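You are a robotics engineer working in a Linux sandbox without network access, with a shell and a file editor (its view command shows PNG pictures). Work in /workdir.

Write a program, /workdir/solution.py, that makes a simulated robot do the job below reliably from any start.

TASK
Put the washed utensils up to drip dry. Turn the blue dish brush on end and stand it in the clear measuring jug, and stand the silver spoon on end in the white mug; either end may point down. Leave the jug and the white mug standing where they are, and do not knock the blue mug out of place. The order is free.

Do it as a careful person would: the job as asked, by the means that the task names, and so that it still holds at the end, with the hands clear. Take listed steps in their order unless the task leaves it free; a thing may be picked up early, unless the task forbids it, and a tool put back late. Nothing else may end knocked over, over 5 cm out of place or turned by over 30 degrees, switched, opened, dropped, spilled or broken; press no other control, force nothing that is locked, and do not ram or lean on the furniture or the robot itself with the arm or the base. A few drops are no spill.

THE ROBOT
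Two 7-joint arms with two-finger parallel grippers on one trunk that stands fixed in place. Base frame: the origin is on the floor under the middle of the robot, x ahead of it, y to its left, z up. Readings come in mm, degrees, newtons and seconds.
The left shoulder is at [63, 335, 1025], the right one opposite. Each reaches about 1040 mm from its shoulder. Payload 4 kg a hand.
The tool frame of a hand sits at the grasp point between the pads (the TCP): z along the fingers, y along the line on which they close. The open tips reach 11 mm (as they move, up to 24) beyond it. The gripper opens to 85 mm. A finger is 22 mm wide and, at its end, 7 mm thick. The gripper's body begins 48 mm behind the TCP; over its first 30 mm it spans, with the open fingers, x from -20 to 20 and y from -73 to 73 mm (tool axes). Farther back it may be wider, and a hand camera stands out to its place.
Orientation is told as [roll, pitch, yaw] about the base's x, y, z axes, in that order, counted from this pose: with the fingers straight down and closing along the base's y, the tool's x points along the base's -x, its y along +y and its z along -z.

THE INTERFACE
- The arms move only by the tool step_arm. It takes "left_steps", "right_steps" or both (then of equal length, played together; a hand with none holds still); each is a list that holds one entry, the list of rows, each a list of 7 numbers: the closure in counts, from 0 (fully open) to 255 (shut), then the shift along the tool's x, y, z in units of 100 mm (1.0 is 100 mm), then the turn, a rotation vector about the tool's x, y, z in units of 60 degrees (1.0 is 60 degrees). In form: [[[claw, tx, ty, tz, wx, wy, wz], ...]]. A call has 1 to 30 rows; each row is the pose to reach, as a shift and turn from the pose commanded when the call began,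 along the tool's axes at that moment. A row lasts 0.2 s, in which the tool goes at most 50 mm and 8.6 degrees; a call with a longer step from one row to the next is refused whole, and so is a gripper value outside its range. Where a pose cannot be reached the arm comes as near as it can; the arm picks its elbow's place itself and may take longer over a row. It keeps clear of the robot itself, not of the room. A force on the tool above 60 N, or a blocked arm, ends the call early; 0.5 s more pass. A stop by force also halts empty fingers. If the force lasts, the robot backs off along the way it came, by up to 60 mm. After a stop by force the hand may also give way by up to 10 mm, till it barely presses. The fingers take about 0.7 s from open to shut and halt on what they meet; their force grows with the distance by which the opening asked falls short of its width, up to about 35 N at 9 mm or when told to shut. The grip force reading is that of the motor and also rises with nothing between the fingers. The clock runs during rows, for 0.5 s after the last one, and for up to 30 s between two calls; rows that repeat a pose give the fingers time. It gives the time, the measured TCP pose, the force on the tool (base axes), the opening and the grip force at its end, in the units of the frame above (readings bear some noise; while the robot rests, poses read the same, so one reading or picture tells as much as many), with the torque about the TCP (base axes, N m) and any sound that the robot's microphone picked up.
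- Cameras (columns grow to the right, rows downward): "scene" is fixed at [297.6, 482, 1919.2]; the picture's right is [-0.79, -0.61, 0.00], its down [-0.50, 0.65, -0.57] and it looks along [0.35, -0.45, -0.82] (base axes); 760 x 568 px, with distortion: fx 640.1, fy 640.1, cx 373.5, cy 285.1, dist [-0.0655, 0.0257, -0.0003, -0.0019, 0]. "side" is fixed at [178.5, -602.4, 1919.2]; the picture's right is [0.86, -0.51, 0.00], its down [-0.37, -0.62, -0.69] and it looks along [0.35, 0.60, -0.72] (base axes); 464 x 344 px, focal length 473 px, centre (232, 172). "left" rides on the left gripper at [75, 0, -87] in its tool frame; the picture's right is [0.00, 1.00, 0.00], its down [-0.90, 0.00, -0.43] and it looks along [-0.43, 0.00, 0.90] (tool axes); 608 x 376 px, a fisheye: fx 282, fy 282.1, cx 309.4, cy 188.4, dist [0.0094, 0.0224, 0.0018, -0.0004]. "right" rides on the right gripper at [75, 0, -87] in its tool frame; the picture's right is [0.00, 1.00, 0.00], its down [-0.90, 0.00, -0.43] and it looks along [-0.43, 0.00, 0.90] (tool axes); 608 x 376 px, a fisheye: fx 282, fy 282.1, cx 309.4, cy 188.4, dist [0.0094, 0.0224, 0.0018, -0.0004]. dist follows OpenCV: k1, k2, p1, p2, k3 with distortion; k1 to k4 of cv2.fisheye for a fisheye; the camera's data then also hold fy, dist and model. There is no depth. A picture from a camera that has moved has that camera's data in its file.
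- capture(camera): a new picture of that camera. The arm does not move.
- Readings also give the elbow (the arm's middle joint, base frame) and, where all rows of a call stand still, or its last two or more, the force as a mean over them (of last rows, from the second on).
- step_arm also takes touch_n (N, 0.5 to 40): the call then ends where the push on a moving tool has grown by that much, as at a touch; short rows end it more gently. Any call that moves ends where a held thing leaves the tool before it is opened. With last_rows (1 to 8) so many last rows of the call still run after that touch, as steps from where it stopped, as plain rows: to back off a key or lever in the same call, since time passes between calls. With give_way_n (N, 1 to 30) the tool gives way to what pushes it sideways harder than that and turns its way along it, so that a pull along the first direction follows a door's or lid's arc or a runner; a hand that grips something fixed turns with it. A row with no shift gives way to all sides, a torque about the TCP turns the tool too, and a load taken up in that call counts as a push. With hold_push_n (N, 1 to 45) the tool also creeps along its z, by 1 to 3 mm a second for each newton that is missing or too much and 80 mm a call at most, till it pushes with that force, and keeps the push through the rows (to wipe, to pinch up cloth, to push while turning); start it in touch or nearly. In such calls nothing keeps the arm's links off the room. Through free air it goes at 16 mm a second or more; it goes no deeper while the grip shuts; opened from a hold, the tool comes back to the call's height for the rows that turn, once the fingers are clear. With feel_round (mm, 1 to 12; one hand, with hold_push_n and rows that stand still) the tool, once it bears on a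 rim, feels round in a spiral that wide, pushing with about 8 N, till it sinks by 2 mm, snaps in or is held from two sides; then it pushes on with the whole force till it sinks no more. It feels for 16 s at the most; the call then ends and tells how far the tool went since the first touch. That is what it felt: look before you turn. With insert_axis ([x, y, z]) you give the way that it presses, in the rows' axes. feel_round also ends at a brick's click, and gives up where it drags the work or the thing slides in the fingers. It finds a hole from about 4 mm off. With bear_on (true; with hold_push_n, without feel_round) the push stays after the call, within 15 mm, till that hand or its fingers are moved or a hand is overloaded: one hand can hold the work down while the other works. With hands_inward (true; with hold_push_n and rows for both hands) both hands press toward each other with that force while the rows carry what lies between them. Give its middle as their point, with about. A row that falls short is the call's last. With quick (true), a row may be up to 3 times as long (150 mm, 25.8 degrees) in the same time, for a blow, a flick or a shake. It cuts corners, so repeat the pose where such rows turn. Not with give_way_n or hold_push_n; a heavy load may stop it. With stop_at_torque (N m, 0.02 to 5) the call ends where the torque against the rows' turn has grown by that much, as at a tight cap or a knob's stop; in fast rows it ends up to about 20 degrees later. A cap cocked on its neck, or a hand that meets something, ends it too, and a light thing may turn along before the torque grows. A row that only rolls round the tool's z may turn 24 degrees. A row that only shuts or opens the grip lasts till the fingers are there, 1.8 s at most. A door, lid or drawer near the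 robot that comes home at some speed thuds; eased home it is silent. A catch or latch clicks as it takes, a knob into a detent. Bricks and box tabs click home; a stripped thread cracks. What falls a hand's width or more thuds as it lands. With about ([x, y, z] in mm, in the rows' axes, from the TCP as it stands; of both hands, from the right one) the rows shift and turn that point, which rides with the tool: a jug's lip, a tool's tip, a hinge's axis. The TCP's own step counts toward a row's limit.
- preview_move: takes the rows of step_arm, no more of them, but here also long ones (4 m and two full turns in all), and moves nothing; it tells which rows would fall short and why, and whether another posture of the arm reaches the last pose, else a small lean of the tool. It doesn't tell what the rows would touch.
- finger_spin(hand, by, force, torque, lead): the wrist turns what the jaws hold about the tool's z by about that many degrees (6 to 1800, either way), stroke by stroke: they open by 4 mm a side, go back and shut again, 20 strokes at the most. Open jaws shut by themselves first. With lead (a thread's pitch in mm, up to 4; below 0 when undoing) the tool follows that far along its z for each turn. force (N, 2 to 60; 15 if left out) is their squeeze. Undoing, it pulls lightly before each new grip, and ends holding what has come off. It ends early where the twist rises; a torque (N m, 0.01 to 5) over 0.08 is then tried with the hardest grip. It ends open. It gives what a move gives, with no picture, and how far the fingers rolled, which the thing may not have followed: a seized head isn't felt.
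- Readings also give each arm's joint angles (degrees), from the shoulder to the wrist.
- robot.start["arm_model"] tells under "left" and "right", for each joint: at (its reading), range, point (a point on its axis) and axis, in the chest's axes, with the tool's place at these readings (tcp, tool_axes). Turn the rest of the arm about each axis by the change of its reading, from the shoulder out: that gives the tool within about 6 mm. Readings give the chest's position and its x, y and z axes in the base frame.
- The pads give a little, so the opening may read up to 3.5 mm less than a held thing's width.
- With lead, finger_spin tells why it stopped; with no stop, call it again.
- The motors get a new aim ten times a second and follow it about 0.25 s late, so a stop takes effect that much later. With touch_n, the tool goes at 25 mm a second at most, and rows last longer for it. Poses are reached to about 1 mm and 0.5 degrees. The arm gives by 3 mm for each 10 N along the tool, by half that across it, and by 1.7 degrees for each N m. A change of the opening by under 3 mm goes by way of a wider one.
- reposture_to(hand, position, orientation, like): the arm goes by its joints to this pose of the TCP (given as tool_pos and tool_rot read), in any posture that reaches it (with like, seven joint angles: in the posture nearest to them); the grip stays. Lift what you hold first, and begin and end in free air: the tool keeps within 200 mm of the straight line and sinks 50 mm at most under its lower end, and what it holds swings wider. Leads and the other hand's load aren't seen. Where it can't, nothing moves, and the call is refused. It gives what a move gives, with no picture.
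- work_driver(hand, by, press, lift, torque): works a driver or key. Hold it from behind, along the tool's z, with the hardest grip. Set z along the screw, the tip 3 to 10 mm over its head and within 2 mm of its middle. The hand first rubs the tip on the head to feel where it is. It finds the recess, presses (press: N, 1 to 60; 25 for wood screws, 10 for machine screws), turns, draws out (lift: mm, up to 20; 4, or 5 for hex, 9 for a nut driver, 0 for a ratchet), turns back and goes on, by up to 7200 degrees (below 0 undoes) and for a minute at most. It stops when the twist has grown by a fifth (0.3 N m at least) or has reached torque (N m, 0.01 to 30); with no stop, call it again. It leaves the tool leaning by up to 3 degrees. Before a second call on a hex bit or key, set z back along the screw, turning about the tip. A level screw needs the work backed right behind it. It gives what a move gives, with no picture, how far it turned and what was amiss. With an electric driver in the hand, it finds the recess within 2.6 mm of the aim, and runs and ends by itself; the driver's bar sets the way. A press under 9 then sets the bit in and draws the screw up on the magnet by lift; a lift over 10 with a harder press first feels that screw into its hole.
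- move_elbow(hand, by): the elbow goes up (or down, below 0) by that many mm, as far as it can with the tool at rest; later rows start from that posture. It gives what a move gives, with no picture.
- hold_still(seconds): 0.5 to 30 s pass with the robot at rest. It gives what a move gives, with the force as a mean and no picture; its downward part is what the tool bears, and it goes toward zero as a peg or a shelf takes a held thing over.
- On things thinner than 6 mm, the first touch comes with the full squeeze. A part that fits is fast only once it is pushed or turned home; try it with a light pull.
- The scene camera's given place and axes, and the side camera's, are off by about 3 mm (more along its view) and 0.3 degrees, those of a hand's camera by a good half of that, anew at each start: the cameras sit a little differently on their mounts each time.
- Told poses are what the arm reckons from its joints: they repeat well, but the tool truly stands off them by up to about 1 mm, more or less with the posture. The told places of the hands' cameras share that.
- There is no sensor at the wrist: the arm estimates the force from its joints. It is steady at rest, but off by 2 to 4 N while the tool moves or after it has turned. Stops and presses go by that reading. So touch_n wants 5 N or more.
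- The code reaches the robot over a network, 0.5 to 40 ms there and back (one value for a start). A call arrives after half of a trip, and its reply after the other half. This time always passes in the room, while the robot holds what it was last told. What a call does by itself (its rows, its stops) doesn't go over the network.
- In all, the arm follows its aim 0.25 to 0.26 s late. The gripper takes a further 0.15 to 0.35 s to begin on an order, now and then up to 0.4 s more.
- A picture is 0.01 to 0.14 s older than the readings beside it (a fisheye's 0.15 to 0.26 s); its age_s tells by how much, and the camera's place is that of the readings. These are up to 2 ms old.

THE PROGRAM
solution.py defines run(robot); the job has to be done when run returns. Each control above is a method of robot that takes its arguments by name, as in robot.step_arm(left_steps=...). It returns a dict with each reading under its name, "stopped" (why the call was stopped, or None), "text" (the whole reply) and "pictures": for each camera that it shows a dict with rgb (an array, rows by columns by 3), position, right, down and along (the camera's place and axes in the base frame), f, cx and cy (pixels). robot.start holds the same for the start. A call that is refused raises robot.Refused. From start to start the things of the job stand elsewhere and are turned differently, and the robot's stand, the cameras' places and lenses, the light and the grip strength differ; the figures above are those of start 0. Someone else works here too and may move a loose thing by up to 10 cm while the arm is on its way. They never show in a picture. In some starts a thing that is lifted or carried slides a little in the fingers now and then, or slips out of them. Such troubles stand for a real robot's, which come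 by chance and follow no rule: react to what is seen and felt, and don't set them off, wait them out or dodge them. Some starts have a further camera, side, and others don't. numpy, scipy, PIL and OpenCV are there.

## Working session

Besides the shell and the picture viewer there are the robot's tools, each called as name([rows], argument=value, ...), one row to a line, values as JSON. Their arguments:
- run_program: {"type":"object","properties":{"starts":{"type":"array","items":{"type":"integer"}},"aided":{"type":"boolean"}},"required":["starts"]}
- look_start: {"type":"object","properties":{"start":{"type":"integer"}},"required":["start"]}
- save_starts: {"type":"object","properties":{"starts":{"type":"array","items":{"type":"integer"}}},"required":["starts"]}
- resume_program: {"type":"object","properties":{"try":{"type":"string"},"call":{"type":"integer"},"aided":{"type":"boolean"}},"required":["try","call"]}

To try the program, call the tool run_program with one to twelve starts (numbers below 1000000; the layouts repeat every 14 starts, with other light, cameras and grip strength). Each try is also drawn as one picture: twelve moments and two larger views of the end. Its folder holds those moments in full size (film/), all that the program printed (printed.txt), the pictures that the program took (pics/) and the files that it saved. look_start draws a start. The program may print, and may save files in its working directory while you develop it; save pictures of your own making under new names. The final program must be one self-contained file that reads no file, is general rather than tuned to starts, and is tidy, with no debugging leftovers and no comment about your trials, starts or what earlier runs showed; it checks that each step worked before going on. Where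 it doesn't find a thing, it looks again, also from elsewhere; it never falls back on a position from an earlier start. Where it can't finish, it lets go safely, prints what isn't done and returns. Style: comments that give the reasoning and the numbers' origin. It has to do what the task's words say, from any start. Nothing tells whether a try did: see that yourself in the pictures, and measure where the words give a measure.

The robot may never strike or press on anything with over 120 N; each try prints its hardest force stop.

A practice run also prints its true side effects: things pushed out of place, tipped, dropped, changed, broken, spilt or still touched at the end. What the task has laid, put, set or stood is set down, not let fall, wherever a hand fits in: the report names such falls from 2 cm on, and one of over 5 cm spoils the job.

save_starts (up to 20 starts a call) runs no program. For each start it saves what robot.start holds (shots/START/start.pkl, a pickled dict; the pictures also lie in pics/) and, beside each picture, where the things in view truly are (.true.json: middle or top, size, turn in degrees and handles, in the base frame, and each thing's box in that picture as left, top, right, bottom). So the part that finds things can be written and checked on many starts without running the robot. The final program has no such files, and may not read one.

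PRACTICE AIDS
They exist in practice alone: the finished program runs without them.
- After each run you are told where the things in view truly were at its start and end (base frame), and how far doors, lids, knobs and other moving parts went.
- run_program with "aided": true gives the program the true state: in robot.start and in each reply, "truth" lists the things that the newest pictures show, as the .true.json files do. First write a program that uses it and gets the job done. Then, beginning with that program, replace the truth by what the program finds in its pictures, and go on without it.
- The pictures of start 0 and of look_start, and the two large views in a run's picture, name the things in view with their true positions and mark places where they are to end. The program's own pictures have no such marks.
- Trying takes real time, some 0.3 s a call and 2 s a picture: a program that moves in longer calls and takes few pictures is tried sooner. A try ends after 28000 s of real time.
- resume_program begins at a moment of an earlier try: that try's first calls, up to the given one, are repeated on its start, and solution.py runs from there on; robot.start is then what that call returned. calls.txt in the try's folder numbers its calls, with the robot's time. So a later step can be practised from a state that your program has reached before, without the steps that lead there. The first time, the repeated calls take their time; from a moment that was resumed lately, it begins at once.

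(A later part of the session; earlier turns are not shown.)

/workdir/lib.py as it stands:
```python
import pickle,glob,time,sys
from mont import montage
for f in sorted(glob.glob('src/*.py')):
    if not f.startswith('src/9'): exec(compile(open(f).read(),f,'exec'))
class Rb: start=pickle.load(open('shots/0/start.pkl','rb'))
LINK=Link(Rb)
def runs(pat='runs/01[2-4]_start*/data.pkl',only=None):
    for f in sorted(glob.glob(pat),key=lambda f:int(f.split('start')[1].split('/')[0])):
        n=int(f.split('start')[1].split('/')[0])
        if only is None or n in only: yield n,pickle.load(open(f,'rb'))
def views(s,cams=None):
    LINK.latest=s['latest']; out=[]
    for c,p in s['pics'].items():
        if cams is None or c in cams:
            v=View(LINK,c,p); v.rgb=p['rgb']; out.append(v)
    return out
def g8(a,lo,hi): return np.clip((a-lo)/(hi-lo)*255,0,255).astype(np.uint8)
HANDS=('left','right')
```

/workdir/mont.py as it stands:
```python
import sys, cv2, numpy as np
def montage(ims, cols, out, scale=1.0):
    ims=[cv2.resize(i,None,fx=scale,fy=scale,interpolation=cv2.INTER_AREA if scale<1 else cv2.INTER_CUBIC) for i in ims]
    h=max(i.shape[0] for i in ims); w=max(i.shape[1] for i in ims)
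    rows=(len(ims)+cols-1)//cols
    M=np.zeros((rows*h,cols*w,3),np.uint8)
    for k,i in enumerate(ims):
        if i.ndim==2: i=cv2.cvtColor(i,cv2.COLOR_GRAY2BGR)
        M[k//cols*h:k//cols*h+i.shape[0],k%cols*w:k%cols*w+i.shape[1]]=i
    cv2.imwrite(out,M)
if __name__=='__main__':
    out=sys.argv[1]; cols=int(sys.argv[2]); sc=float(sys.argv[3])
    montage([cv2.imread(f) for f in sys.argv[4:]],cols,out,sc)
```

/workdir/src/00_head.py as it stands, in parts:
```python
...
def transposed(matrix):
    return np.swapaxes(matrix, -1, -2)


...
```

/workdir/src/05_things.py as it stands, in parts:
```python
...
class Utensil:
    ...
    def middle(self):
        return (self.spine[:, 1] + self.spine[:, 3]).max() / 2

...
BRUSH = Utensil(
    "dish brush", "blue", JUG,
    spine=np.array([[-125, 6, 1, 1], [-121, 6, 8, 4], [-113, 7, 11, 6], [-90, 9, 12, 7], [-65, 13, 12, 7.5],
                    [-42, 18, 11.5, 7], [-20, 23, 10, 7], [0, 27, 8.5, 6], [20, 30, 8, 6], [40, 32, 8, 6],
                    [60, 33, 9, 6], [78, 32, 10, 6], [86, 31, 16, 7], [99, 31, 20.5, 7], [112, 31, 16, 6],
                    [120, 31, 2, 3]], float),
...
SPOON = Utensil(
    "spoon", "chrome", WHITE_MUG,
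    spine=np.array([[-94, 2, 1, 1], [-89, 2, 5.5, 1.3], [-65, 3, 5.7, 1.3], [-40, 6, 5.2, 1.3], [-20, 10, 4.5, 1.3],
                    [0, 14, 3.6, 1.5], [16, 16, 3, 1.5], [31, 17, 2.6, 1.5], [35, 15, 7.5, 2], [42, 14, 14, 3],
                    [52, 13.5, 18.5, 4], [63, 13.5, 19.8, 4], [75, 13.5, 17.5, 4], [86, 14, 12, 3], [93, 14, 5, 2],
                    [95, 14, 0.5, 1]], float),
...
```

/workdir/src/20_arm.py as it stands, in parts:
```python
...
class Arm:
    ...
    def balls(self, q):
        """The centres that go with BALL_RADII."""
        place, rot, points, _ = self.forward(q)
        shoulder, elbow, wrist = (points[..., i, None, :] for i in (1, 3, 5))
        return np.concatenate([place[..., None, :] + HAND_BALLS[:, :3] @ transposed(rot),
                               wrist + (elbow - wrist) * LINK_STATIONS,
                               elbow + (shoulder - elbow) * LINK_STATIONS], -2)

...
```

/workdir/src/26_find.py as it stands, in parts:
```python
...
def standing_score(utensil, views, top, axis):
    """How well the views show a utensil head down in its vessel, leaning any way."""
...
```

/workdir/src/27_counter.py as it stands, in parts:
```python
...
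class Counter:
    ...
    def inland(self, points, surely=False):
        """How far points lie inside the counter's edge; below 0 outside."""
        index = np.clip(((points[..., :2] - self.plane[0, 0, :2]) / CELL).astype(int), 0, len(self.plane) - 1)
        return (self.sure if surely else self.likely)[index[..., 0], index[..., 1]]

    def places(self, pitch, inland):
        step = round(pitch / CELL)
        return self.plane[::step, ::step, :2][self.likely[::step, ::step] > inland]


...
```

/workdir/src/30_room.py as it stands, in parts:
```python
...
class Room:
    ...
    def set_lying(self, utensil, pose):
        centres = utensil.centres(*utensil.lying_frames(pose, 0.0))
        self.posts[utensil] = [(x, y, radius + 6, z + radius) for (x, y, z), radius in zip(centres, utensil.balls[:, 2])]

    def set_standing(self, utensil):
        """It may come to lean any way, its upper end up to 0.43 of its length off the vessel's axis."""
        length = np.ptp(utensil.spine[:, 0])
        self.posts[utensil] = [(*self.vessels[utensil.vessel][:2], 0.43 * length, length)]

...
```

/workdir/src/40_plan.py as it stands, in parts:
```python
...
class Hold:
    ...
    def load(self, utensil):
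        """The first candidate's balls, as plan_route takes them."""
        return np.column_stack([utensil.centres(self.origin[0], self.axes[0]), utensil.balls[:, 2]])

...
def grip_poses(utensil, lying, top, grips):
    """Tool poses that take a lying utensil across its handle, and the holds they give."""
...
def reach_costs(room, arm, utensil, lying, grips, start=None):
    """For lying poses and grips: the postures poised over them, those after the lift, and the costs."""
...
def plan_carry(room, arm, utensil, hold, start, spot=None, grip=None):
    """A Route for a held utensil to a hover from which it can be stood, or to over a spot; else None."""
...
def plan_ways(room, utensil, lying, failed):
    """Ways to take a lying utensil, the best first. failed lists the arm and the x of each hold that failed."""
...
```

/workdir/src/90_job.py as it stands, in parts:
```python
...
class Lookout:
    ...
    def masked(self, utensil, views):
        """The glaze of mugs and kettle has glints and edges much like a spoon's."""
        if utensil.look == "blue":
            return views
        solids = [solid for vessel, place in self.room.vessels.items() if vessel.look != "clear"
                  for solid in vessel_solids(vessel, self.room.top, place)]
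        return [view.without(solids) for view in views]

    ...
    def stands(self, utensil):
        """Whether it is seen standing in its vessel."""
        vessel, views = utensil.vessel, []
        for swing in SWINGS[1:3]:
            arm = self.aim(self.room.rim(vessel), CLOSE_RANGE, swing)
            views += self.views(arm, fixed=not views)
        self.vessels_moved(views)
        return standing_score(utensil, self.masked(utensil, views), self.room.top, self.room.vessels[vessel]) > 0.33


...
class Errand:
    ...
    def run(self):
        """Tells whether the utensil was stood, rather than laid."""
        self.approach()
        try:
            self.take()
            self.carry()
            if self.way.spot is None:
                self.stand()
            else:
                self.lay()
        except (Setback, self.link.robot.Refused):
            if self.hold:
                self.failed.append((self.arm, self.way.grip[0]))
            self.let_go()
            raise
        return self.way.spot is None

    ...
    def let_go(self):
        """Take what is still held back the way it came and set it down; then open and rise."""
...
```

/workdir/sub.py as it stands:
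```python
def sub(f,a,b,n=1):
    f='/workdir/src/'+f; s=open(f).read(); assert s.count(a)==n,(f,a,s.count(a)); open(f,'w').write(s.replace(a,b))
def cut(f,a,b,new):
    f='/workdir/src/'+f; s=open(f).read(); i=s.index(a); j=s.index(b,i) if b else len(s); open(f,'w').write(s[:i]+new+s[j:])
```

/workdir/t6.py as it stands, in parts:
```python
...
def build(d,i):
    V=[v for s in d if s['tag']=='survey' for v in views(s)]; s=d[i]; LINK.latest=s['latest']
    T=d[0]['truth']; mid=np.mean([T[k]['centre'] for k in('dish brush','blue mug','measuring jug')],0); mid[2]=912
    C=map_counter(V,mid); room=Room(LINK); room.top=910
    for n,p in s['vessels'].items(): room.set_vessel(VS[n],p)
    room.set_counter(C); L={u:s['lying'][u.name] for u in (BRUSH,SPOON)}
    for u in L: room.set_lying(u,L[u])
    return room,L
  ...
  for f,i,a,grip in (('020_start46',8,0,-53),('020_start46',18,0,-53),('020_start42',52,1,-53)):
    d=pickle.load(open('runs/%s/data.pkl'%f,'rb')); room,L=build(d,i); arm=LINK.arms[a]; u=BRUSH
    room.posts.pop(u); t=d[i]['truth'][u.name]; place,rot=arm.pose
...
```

```bash
cd /workdir; cat > ed.py <<'E'
from sub import *
sub('90_job.py','''        return standing_score(utensil, self.masked(utensil, views), self.room.top, self.room.vessels[vessel]) > 0.33''',
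'''        # A mug's own edges can add up to a third or so; a handle that shows from two sides gives a half and more.
        return standing_score(utensil, self.masked(utensil, views), self.room.top, self.room.vessels[vessel]) > 0.38''')
sub('90_job.py','''                self.failed.append((self.arm, self.way.grip[0]))
            self.let_go()
''','''                self.failed.append((self.arm, self.way.grip[0]))
                self.let_go()
''')
E
python3 ed.py
cat > t11.py <<'E'
from lib import *
from t6 import build
import itertools
ims=[]; tot=[]
for f in sys.argv[2:]:
    d=pickle.load(open('runs/%s/data.pkl'%f,'rb')); room,L=build(d,min(i for i,s in enumerate(d) if s['tag']=='take')); LINK.latest=d[0]['latest']; C=room.counter
    px=lambda p:(int((C.middle[1]+380-p[1])*.4),int((C.middle[0]+380-p[0])*.4))
    im=np.full((290,300,3),255,np.uint8)
    for m,col in((C.likely,235),(C.sure,205)):
        for p in C.plane[::2,::2][m[::2,::2]>0]: cv2.circle(im,px(p),1,(col,)*3,-1)
    for th,ps in room.posts.items():
        for x,y,r,h in ps: cv2.circle(im,px((x,y)),int(r*.4),(255,120,60),1)
    out=f
    for u in (BRUSH,SPOON):
      lying=L[u]
      for leg in range(2):
        for w in itertools.islice(plan_ways(room,u,lying,[]),10):
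            _,lifted,c=reach_costs(room,w.arm,u,lying,w.grip); h=grip_poses(u,lying,910,w.grip)[2]; r=plan_carry(room,w.arm,u,h,lifted[0],w.spot,w.grip)
            if r: break
        cs=r.places[:,None]+h.load(u)[:,:3]@transposed(r.rots); c=cs.mean(1)
        for k in range(0,48,6): cv2.line(im,px(cs[k,0]),px(cs[k,-1]),(0,0,220) if u is SPOON else (0,140,0),1,cv2.LINE_AA)
        cv2.polylines(im,[np.array([px(p) for p in c])],False,(0,0,0),1,cv2.LINE_AA)
        out+=' | %s h%s in%s'%(u.name[0],(cs[::12,:,2].min(1)-910).round().astype(int).tolist(),C.inland(c[::12]).round().astype(int).tolist()); tot.append((u is SPOON,drop_risk(room,cs,u.balls[:,2]).mean()) if 'drop_risk' in globals() else (0,0))
        if w.spot is None: break
        lying=w.spot; room.set_lying(u,lying)
      room.set_standing(u)
    print(out,flush=True); cv2.putText(im,f[-2:],(5,20),0,.6,(0,0,0)); ims.append(im)
montage(ims,5,sys.argv[1])
E
cat > t11.sh <<'E'
export OMP_NUM_THREADS=1; (python3 t11.py v/a1.png 022_start56 022_start57 022_start58 022_start59 022_start60 > v/o1 2>&1 & python3 t11.py v/a2.png 021_start50 022_start65 021_start52 021_start54 021_start55 > v/o2 2>&1; wait); cat v/o1 v/o2; python3 mont.py v/a.png 1 1 v/a1.png v/a2.png
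E
sh t11.sh
```

```text
022_start56 | d h[44, 84, 85, 67] in[35, 64, 94, 131] | d h[53, 168, 302, 236] in[160, 90, 71, 87] | s h[45, 131, 234, 169] in[34, 40, 20, 78]
022_start57 | d h[48, 145, 290, 235] in[124, 88, 56, 139] | s h[40, 59, 135, 135] in[52, 42, 62, 67]
022_start58 | d h[59, 165, 164, 162] in[126, 108, 122, 135] | d h[51, 170, 277, 229] in[164, 159, 140, 196] | s h[52, 257, 329, 165] in[4, 73, 70, 64]
022_start59 | d h[48, 105, 195, 197] in[38, 132, 120, 101] | s h[46, 130, 169, 141] in[-59, 3, -42, 32]
022_start60 | d h[50, 213, 321, 237] in[182, 146, 141, 144] | s h[55, 123, 108, 116] in[64, 48, 55, 94]
021_start50 | d h[65, 181, 257, 224] in[102, 104, 116, 154] | s h[41, 56, 139, 145] in[48, 46, 58, 28]
022_start65 | d h[47, 93, 172, 196] in[193, 210, 196, 117] | s h[46, 115, 184, 154] in[12, 16, 16, 9]
021_start52 | d h[44, 95, 180, 206] in[134, 152, 152, 115] | s h[44, 125, 302, 198] in[44, 52, 36, 140]
021_start54 | d h[50, 114, 241, 226] in[53, 135, 189, 146] | s h[58, 208, 187, 234] in[54, 38, 159, 123]
021_start55 | d h[53, 89, 77, 96] in[188, 188, 170, 142] | d h[47, 156, 289, 233] in[127, 176, 160, 164] | s h[53, 146, 171, 147] in[66, 76, 55, 164]
```

View /workdir/v/a.png

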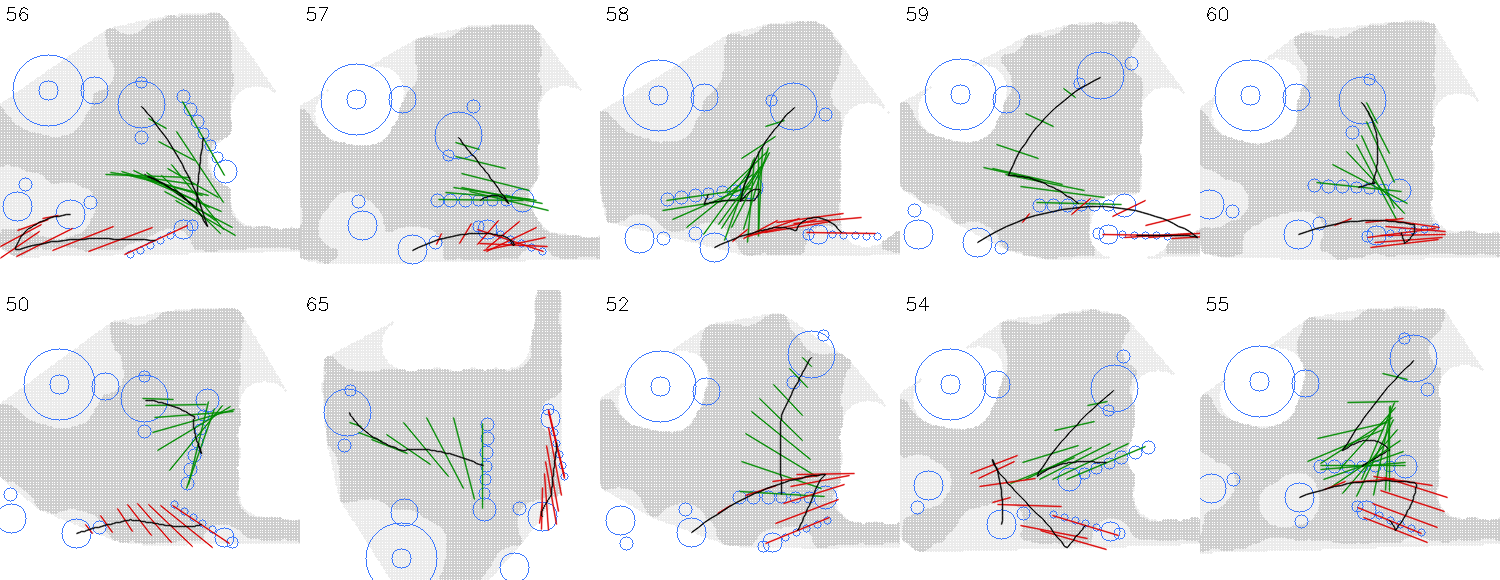

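```bash
cd /workdir && ls && wc -l src/*.py && cat mk.sh && cat t11.py t11.sh
```

```text
base.py
dev_aided.py
dev_drop.py
dev_grip.py
dev_prof.py
dev_tail.py
dset.py
e1.py
e10.py
e11.py
e12.py
e13.py
e14.py
e15.py
e16.py
e17.py
e18.py
e19.py
e2.py
e20.py
e21.py
e22.py
e23.py
e24.py
e25.py
e26.py
e27.py
e28.py
e28.sh
e29.py
e3.py
e30.py
e4.py
e5.py
e6.py
e7.py
e8.py
e9.py
ed.py
lib.py
mk.sh
mont.py
par.sh
pics
rep.sh
runs
shots
solution.py
src
start0
sub.py
t1.py
t10.py
t11.py
t11.sh
t2.py
t3.py
t4.py
t5.py
t6.py
t7.py
t8.py
t9.py
v
   72 src/00_head.py
  122 src/05_things.py
  195 src/20_arm.py
  140 src/25_view.py
  225 src/26_find.py
   86 src/27_counter.py
  154 src/30_room.py
  251 src/40_plan.py
  374 src/90_job.py
 1619 total
cd /workdir; cat src/*.py > solution.py; [ "$1" = final ] || cat dev_tail.py >> solution.py; python3 -c "import ast;ast.parse(open('solution.py').read())"; wc -l solution.py
from lib import *
from t6 import build
import itertools
ims=[]; tot=[]
for f in sys.argv[2:]:
    d=pickle.load(open('runs/%s/data.pkl'%f,'rb')); room,L=build(d,min(i for i,s in enumerate(d) if s['tag']=='take')); LINK.latest=d[0]['latest']; C=room.counter
    px=lambda p:(int((C.middle[1]+380-p[1])*.4),int((C.middle[0]+380-p[0])*.4))
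    im=np.full((290,300,3),255,np.uint8)
    for m,col in((C.likely,235),(C.sure,205)):
        for p in C.plane[::2,::2][m[::2,::2]>0]: cv2.circle(im,px(p),1,(col,)*3,-1)
    for th,ps in room.posts.items():
        for x,y,r,h in ps: cv2.circle(im,px((x,y)),int(r*.4),(255,120,60),1)
    out=f
    for u in (BRUSH,SPOON):
      lying=L[u]
      for leg in range(2):
        for w in itertools.islice(plan_ways(room,u,lying,[]),10):
            _,lifted,c=reach_costs(room,w.arm,u,lying,w.grip); h=grip_poses(u,lying,910,w.grip)[2]; r=plan_carry(room,w.arm,u,h,lifted[0],w.spot,w.grip)
            if r: break
        cs=r.places[:,None]+h.load(u)[:,:3]@transposed(r.rots); c=cs.mean(1)
        for k in range(0,48,6): cv2.line(im,px(cs[k,0]),px(cs[k,-1]),(0,0,220) if u is SPOON else (0,140,0),1,cv2.LINE_AA)
        cv2.polylines(im,[np.array([px(p) for p in c])],False,(0,0,0),1,cv2.LINE_AA)
        out+=' | %s h%s in%s'%(u.name[0],(cs[::12,:,2].min(1)-910).round().astype(int).tolist(),C.inland(c[::12]).round().astype(int).tolist()); tot.append((u is SPOON,drop_risk(room,cs,u.balls[:,2]).mean()) if 'drop_risk' in globals() else (0,0))
        if w.spot is None: break
        lying=w.spot; room.set_lying(u,lying)
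      room.set_standing(u)
    print(out,flush=True); cv2.putText(im,f[-2:],(5,20),0,.6,(0,0,0)); ims.append(im)
montage(ims,5,sys.argv[1])
export OMP_NUM_THREADS=1; (python3 t11.py v/a1.png 022_start56 022_start57 022_start58 022_start59 022_start60 > v/o1 2>&1 & python3 t11.py v/a2.png 021_start50 022_start65 021_start52 021_start54 021_start55 > v/o2 2>&1; wait); cat v/o1 v/o2; python3 mont.py v/a.png 1 1 v/a1.png v/a2.png
```

```bash
cd /workdir && cat src/00_head.py src/05_things.py src/20_arm.py
```

```text
"""Stand the dish brush in the measuring jug and the spoon in the white mug.

Lengths are in mm and angles in radians, in the base frame, unless a name or comment says otherwise.
"""
from copy import copy
from dataclasses import dataclass
from functools import cached_property
from itertools import combinations, islice

import cv2
import numpy as np
from scipy import ndimage
from scipy.spatial import ConvexHull
from scipy.spatial.transform import Rotation, Slerp

UP = np.array([0.0, 0.0, 1.0])


class Setback(Exception):
    """A step did not work out; the caller looks again and has another go."""


# ---------------------------------------------------------------- geometry

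def norm(v):
    return np.linalg.norm(v, axis=-1)


def unit(v):
    v = np.asarray(v, float)
    return v / (norm(v)[..., None] + 1e-12)


def turn(rotvec):
    """Rotation matrices for rotation vectors of any leading shape."""
    rotvec = np.asarray(rotvec, float)
    return Rotation.from_rotvec(rotvec.reshape(-1, 3)).as_matrix().reshape(rotvec.shape + (3,))


def turn_vector(matrix):
    return Rotation.from_matrix(matrix.reshape(-1, 3, 3)).as_rotvec().reshape(matrix.shape[:-1])


def rotate(matrix, v):
    return (matrix @ np.asarray(v, float)[..., None])[..., 0]


def transposed(matrix):
    return np.swapaxes(matrix, -1, -2)


def heading(angle):
    """Level unit vectors at these angles from the base's x."""
    return np.stack([np.cos(angle), np.sin(angle), np.zeros_like(angle, float)], -1)


def bearing(v):
    return np.arctan2(v[..., 1], v[..., 0])


def grid(*axes):
    """All combinations, one to a row."""
    return np.stack(np.meshgrid(*axes, indexing="ij"), -1).reshape(-1, len(axes))


def at_height(places, z):
    return np.concatenate([places[..., :2], np.full(places.shape[:-1] + (1,), z)], -1)


RING = heading(np.linspace(0, 2 * np.pi, 16, endpoint=False))


# ---------------------------------------------------------------- the things (shapes measured on close pictures)

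@dataclass(frozen=True, eq=False)
class Vessel:
    name: str
    look: str               # "clear", "blue" or "white"
    foot_radius: float
    rim_radius: float
    height: float
    floor: float            # height of the inside bottom
    handle: np.ndarray      # rows of distance from the axis and height, along the handle's middle
    posts: tuple            # upright cylinders that cover it: distance toward the handle, radius, height
    least_score: float      # about two thirds of what a clear view of it scores


@dataclass(frozen=True, eq=False)
class Utensil:
    """Its own frame lies on the counter under its middle, x toward the head and z up.

    A lying pose is the x and y of its middle, its yaw, and its roll: after a fall it may lie any side up.
    """
    name: str
    look: str               # "blue" or "chrome"
    vessel: Vessel
    spine: np.ndarray       # rows of x, z, half width and half thickness along it
    keel: tuple             # one more such row, for what the head stands on
    neck: float             # x where the head begins
    balance: float          # x of its centre of mass
    rolls: tuple            # degrees at which it can also come to rest
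    balls: np.ndarray       # rows of x, z and radius that cover it
    grips: tuple            # to stand it by, head down: x of each grip, and a cost
    other_grips: tuple      # x of further grips, to lay it elsewhere by
    tilts: tuple            # degrees by which the fingers may point toward the head, the best first
    lean: float             # from the middle of the vessel's bottom to just short of its rim
    blind_cost: float       # of a grip from which the hand's camera doesn't see the head
    least_score: float      # about two thirds of what a clear view of it scores

    def point(self, x):
        """The middle of the handle at x."""
        return np.stack([x, 0 * x, np.interp(x, self.spine[:, 0], self.spine[:, 1])], -1)

    def tangent(self, x):
        return unit(self.point(x + 10) - self.point(x - 10))

    def width(self, x, closing):
        """What fingers feel that grip it at x, closing along this direction of its frame."""
        section = [np.interp([x - 8, x + 8], self.spine[:, 0], half).max() for half in self.spine.T[2:]]
        return 2 * norm(closing[..., 1:] * section)

    @cached_property
    def stations(self):
        """The spine's rows at even steps along the outline."""
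        way = np.concatenate([[0], np.cumsum(norm(np.diff(self.spine[:, ::2], axis=0)))])
        return np.column_stack([np.interp(np.linspace(0, way[-1], 38), way, column) for column in self.spine.T])

    @cached_property
    def rests(self):
        """Rolls, and for each the pitch and the height of its middle where its centre of mass lies lowest."""
        x, z, half_width, half_thickness = np.vstack([self.stations, self.keel]).T
        rolls, slopes = np.linspace(0, 2 * np.pi, 72, endpoint=False), np.linspace(-0.25, 0.25, 101)
        cos, sin = np.cos(rolls)[:, None], np.sin(rolls)[:, None]
        underside = (z - self.middle) * cos - np.hypot(half_width * sin, half_thickness * cos)
        support = (underside[:, None] - slopes[:, None] * (x - self.balance)).min(-1)
        slope = slopes[support.argmax(1)]
        return rolls, np.arctan(slope), slope * self.balance - support.max(1)

    @property
    def middle(self):
        return (self.spine[:, 1] + self.spine[:, 3]).max() / 2

    def lying_frames(self, poses, top):
        """Its origins and axes in lying poses."""
        rolls, pitches, heights = self.rests
        pitch, height = (np.interp(poses[..., 3], rolls, values, period=2 * np.pi) for values in (pitches, heights))
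        axes = Rotation.from_euler("ZYX", np.stack([poses[..., 2], pitch, poses[..., 3]], -1)).as_matrix()
        return at_height(poses, top) + np.multiply.outer(height, UP) - self.middle * axes[..., 2], axes

    def centres(self, origins, axes):
        """Where its balls are, for frames of any leading shape."""
        return origins[..., None, :] + np.insert(self.balls[:, :2], 1, 0, axis=1) @ transposed(axes)


MUG_HANDLE = np.array([[44, 80], [56, 82], [67, 74], [72, 58], [68, 41], [56, 30], [44, 28]], float)
MUG_POSTS = ((0, 39, 95), (60, 19, 88))
WHITE_MUG = Vessel("white mug", "white", 38, 39, 95, 10, MUG_HANDLE, MUG_POSTS, 0.5)
BLUE_MUG = Vessel("blue mug", "blue", 38, 39, 95, 10, MUG_HANDLE, MUG_POSTS, 0.7)
JUG = Vessel("measuring jug", "clear", 48, 60, 145, 7,
             np.array([[66, 133], [80, 134], [92, 130], [96, 110], [96, 85], [95, 60], [94, 40]], float),
             ((0, 60, 145), (83, 19, 142), (-56, 16, 145)), 0.33)
KETTLE = Vessel("kettle", "white", 88, 65, 215, 0,
                np.array([[75, 195], [105, 197], [128, 188], [135, 150], [133, 110], [125, 70], [95, 55]], float),
                ((0, 92, 220), (0, 25, 248), (115, 35, 212)), 0.45)
VESSELS = (JUG, WHITE_MUG, BLUE_MUG, KETTLE)

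# The nearer the head it is taken, the deeper it lies in the pads and the better it is balanced; at -53 the
# fingers still end 20 mm over the jug's rim. It goes head down, since head up it would lean by over 40 degrees.
BRUSH = Utensil(
    "dish brush", "blue", JUG,
    spine=np.array([[-125, 6, 1, 1], [-121, 6, 8, 4], [-113, 7, 11, 6], [-90, 9, 12, 7], [-65, 13, 12, 7.5],
                    [-42, 18, 11.5, 7], [-20, 23, 10, 7], [0, 27, 8.5, 6], [20, 30, 8, 6], [40, 32, 8, 6],
                    [60, 33, 9, 6], [78, 32, 10, 6], [86, 31, 16, 7], [99, 31, 20.5, 7], [112, 31, 16, 6],
                    [120, 31, 2, 3]], float),
    keel=(100, 3, 24, 3), neck=70, balance=15, rolls=(-140, -100, 100, 140),
    balls=np.array([[-113, 7, 12], [-78, 11, 13], [-42, 18, 12], [-8, 25, 11], [26, 31, 10], [60, 33, 11],
                    [100, 19, 26]], float),
    grips=((-53, 0.0), (-70, 3.0)), other_grips=(15, -30, 40, 58, -65, -90, -110),
    tilts=(12, 22, 2, 32, -8, -18), lean=np.radians(19), blind_cost=0.0, least_score=0.42)

# The handle lies flat at its end, so it is taken where it has risen to 9 mm; that is still
# 120 mm from the bowl's tip, and the mug is 85 mm deep.
SPOON = Utensil(
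    "spoon", "chrome", WHITE_MUG,
    spine=np.array([[-94, 2, 1, 1], [-89, 2, 5.5, 1.3], [-65, 3, 5.7, 1.3], [-40, 6, 5.2, 1.3], [-20, 10, 4.5, 1.3],
                    [0, 14, 3.6, 1.5], [16, 16, 3, 1.5], [31, 17, 2.6, 1.5], [35, 15, 7.5, 2], [42, 14, 14, 3],
                    [52, 13.5, 18.5, 4], [63, 13.5, 19.8, 4], [75, 13.5, 17.5, 4], [86, 14, 12, 3], [93, 14, 5, 2],
                    [95, 14, 0.5, 1]], float),
    keel=(63, 6, 10, 6), neck=30, balance=25, rolls=(180,),
    balls=np.array([[-88, 2, 6], [-60, 4, 6], [-32, 8, 6], [-4, 13, 6], [25, 17, 6], [60, 12, 19], [84, 13, 10]], float),
    grips=((-26, 0.0), (-38, 2.5)), other_grips=(-5, 18, -35, -60, -82),
    tilts=(12, 22, 2, 30), lean=np.radians(20), blind_cost=2.0, least_score=0.3)


# ---------------------------------------------------------------- arms

TOOL_AT_ZERO = np.diag([-1.0, 1.0, -1.0])       # the tool's axes where roll, pitch and yaw read 0
FULL_OPENING = 85.0
TIP_REACH = 24.0                                # the most that the fingertips stand beyond the TCP
FINGER_HALF_WIDTH = 11.0
CAMERA_PLACE = np.array([75.0, 0.0, -87.0])     # the hand's camera, in the tool frame
CAMERA_AXES = np.array([[0, 1, 0], [-0.902, 0, -0.431], [-0.431, 0, 0.902]])

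# Balls (x, y, z, radius in the tool frame) that cover the hand, measured on pictures of it.
HAND_BALLS = np.array([
    [0, 24, 8, 14], [0, -24, 8, 14],                                    # fingertips, half open
    [0, 34, -24, 20], [0, -34, -24, 20], [0, 48, -64, 25], [0, -48, -64, 25],      # their links
    [0, 0, -78, 35], [0, 0, -120, 44], [0, 0, -170, 44], [0, 0, -220, 44],         # body
    [0, 0, -265, 44], [0, 0, -309, 50],                                 # wrist
    [80, 0, -99, 27], [58, 24, -150, 28], [58, -24, -150, 28], [-40, 0, -102, 28],  # camera, boxes
], float)
TIP_BALLS, FINGER_BALLS = 2, 6
LINK_RADIUS = 52.0
LINK_STATIONS = np.linspace(0, 1, 6)[:, None]
BALL_RADII = np.concatenate([HAND_BALLS[:, 3], np.full(2 * len(LINK_STATIONS), LINK_RADIUS)])


class Arm:
    """One arm: its kinematics (for whole batches of postures) and its moves."""

    def __init__(self, link, name):
        self.link, self.name = link, name
        start = link.robot.start
        model = start["arm_model"][name]
        chest, origin = np.array(start["chest axes"]).T, np.array(start["chest position"])
        self.zero = np.radians(model["at"])
        self.low, self.high = np.radians(model["range"]).T
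        self.points = np.array(model["point"]) @ chest.T + origin
        self.axes = unit(model["axis"]) @ chest.T
        self.crosses = np.cross(np.eye(3), self.axes[:, None])
        self.tcp = chest @ model["tcp"] + origin
        self.tool = Rotation.from_matrix(chest @ np.array(model["tool_axes"]).T).as_matrix()
        self.shoulder = self.points[1]
        self.claw = 0

    def read(self, what):
        return np.array(self.link.latest[f"{self.name}_{what}"], float)

    @property
    def joints(self):
        return np.radians(self.read("joint angles"))

    @property
    def pose(self):
        rot = Rotation.from_euler("xyz", self.read("tool_rot"), degrees=True).as_matrix()
        return self.read("tool_pos"), rot @ TOOL_AT_ZERO

    @property
    def opening(self):
        return float(self.read("gripper_width"))

    @property
    def holding(self):
        """The thinnest that can be between the fingers is the spoon's handle on edge, 2.6 mm."""
        return self.claw == 255 and self.opening > 1.2

    def forward(self, q):
        """The TCP, the tool's axes, and each joint's point and axis."""
        change = q - self.zero
        rot, shift, points, axes = np.eye(3), np.zeros(change.shape[:-1] + (3,)), [], []
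        for i, cross in enumerate(self.crosses):
            points.append(rot @ self.points[i] + shift)
            angle = change[..., i, None, None]
            rot = rot @ (np.eye(3) + np.sin(angle) * cross + (1 - np.cos(angle)) * (cross @ cross))
            axes.append(rot @ self.axes[i])
            shift = points[-1] - rot @ self.points[i]
        return rot @ self.tcp + shift, rot @ self.tool, np.stack(points, -2), np.stack(axes, -2)

    def balls(self, q):
        """The centres that go with BALL_RADII."""
        place, rot, points, _ = self.forward(q)
        shoulder, elbow, wrist = (points[..., i, None, :] for i in (1, 3, 5))
        return np.concatenate([place[..., None, :] + HAND_BALLS[:, :3] @ transposed(rot),
                               wrist + (elbow - wrist) * LINK_STATIONS,
                               elbow + (shoulder - elbow) * LINK_STATIONS], -2)

    def strain(self, q):
        """Near 0 with the joints mid-range; 1 for each joint at its end."""
        return (((2 * q - self.low - self.high) / (self.high - self.low)) ** 8).sum(-1)

    def step(self, q, place, rot, relax=0.0):
        """One least-squares step toward a pose, and the miss before it (a radian counts 300 mm).

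        With relax, the arm's spare freedom raises the elbow and leaves the joints' ends.
        """
        now, now_rot, points, axes = self.forward(q)
        miss = np.concatenate([(place - now) / 300, turn_vector(rot @ transposed(now_rot))], -1)
        size = norm(miss)
        miss *= np.minimum(1, 0.4 / (size + 1e-9))[..., None]
        columns = np.concatenate([np.cross(axes, now[..., None, :] - points) / 300, axes], -1)
        wish = np.zeros_like(q)
        if relax:
            wish -= 1.5 * relax * ((2 * q - self.low - self.high) / (self.high - self.low)) ** 5
            lever = points[..., 3:4, :] - points[..., :3, :]
            wish[..., :3] += relax * np.cross(axes[..., :3, :], lever)[..., 2] / 420
        jacobian = transposed(columns)
        rest = miss - rotate(jacobian, wish)
        change = wish + (columns @ np.linalg.solve(jacobian @ columns + 1e-3 * np.eye(6), rest[..., None]))[..., 0]
        return np.clip(q + change, self.low + 0.02, self.high - 0.02), 300 * size

    def solve(self, place, rot):
        """Elbow-up postures for a batch of poses, and by how much each misses."""
        q = np.tile(np.radians([0.0, 25, 0, 75, 0, 60, 0]), (len(place), 1))
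        home = self.forward(q[0])[0]
        q[:, 0] = (bearing(place - self.shoulder) - bearing(home - self.shoulder)) * self.axes[0, 2]
        _, guess, _, axes = self.forward(q)
        roll = turn_vector(rot @ transposed(guess))
        q[:, 6] = np.clip((roll * axes[:, 6]).sum(-1), self.low[6] + 0.3, self.high[6] - 0.3)
        for k in range(45):
            q, miss = self.step(q, place, rot, relax=0.15 if k < 36 else 0.0)
        return q, miss

    def track(self, q, places, rots):
        """The postures along tool paths (steps first), and each path's worst miss.

        The controller follows rows by the least change of its joints, so doing the same here
        tells where the elbow and the wrist will be.
        """
        q = np.broadcast_to(q, places.shape[1:-1] + (7,))
        postures, worst = [], 0.0
        for place, rot in zip(places, rots):
            for _ in range(3):
                q, miss = self.step(q, place, rot)
            postures.append(q)
            worst = np.maximum(worst, miss)
        return np.array(postures), worst

    def _rows(self, places, rots, **options):
        here, rot = self.pose
        shifts, turns = (places - here) @ rot / 100, np.degrees(turn_vector(rot.T @ rots)) / 60
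        rows = [[self.claw, *shift.tolist(), *w.tolist()] for shift, w in zip(shifts, turns)]
        return self.link.call("step_arm", **{f"{self.name}_steps": [rows]}, **options)

    def follow(self, places, rots, pace=1.0, **options):
        """Go from here along a path; pace 1 is just under a row's limit. Tells why it stopped, if it did."""
        here, rot = self.pose
        places, rots = np.concatenate([[here], places]), np.concatenate([[rot], rots])
        angles = np.degrees(norm(turn_vector(transposed(rots[:-1]) @ rots[1:])))
        effort = np.maximum(norm(np.diff(places, axis=0)) / 44, angles / 7.5) + 1e-6
        done = np.concatenate([[0], np.cumsum(effort)])
        marks = np.linspace(0, done[-1], int(np.ceil(done[-1] / pace)) + 1)[1:]
        places = np.stack([np.interp(marks, done, column) for column in places.T], -1)
        rots = Slerp(done, Rotation.from_matrix(rots))(marks).as_matrix()
        # Rows are turns from the call's first pose, so one call must stay under half a turn.
        for part in np.array_split(np.arange(len(marks)), int(np.ceil(len(marks) / min(30, 21 / pace)))):
            stopped = self._rows(places[part], rots[part], **options)["stopped"]
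            if stopped:
                return stopped
            if norm(self.pose[0] - places[part[-1]]) > 12:
                return "the arm fell short"
        return None

    def shift(self, by, pace=0.5, **options):
        here, rot = self.pose
        return self.follow([here + by], [rot], pace, **options)

    def feel_down(self, depth):
        """Go down by depth at most; tells whether the tool came to bear on something.

        The estimated force drifts by as much as a touch, so only a second stop at the same height counts.
        """
        goal, last = self.pose[0][2] - depth, np.inf
        while self.pose[0][2] > goal + 1 and self.shift((goal - self.pose[0][2]) * UP, 0.08, touch_n=5):
            if last - self.pose[0][2] < 2.5:
                return True
            last = self.pose[0][2]
        return False

    def set_opening(self, width):
        self.claw = int(round(255 * (1 - width / FULL_OPENING)))
        self.link.call("step_arm", **{f"{self.name}_steps": [[[self.claw, 0, 0, 0, 0, 0, 0]] * 2]})


class Link:
    """The robot, its arms and its newest readings."""

    def __init__(self, robot):
        self.robot, self.latest = robot, robot.start
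        self.arms = [Arm(self, "left"), Arm(self, "right")]
        self.fixed_cameras = [name for name in ("scene", "side") if name in robot.start["pictures"]]

    def call(self, control, **arguments):
        self.latest = getattr(self.robot, control)(**arguments)
        return self.latest

    def other(self, arm):
        return self.arms[1 - self.arms.index(arm)]
```

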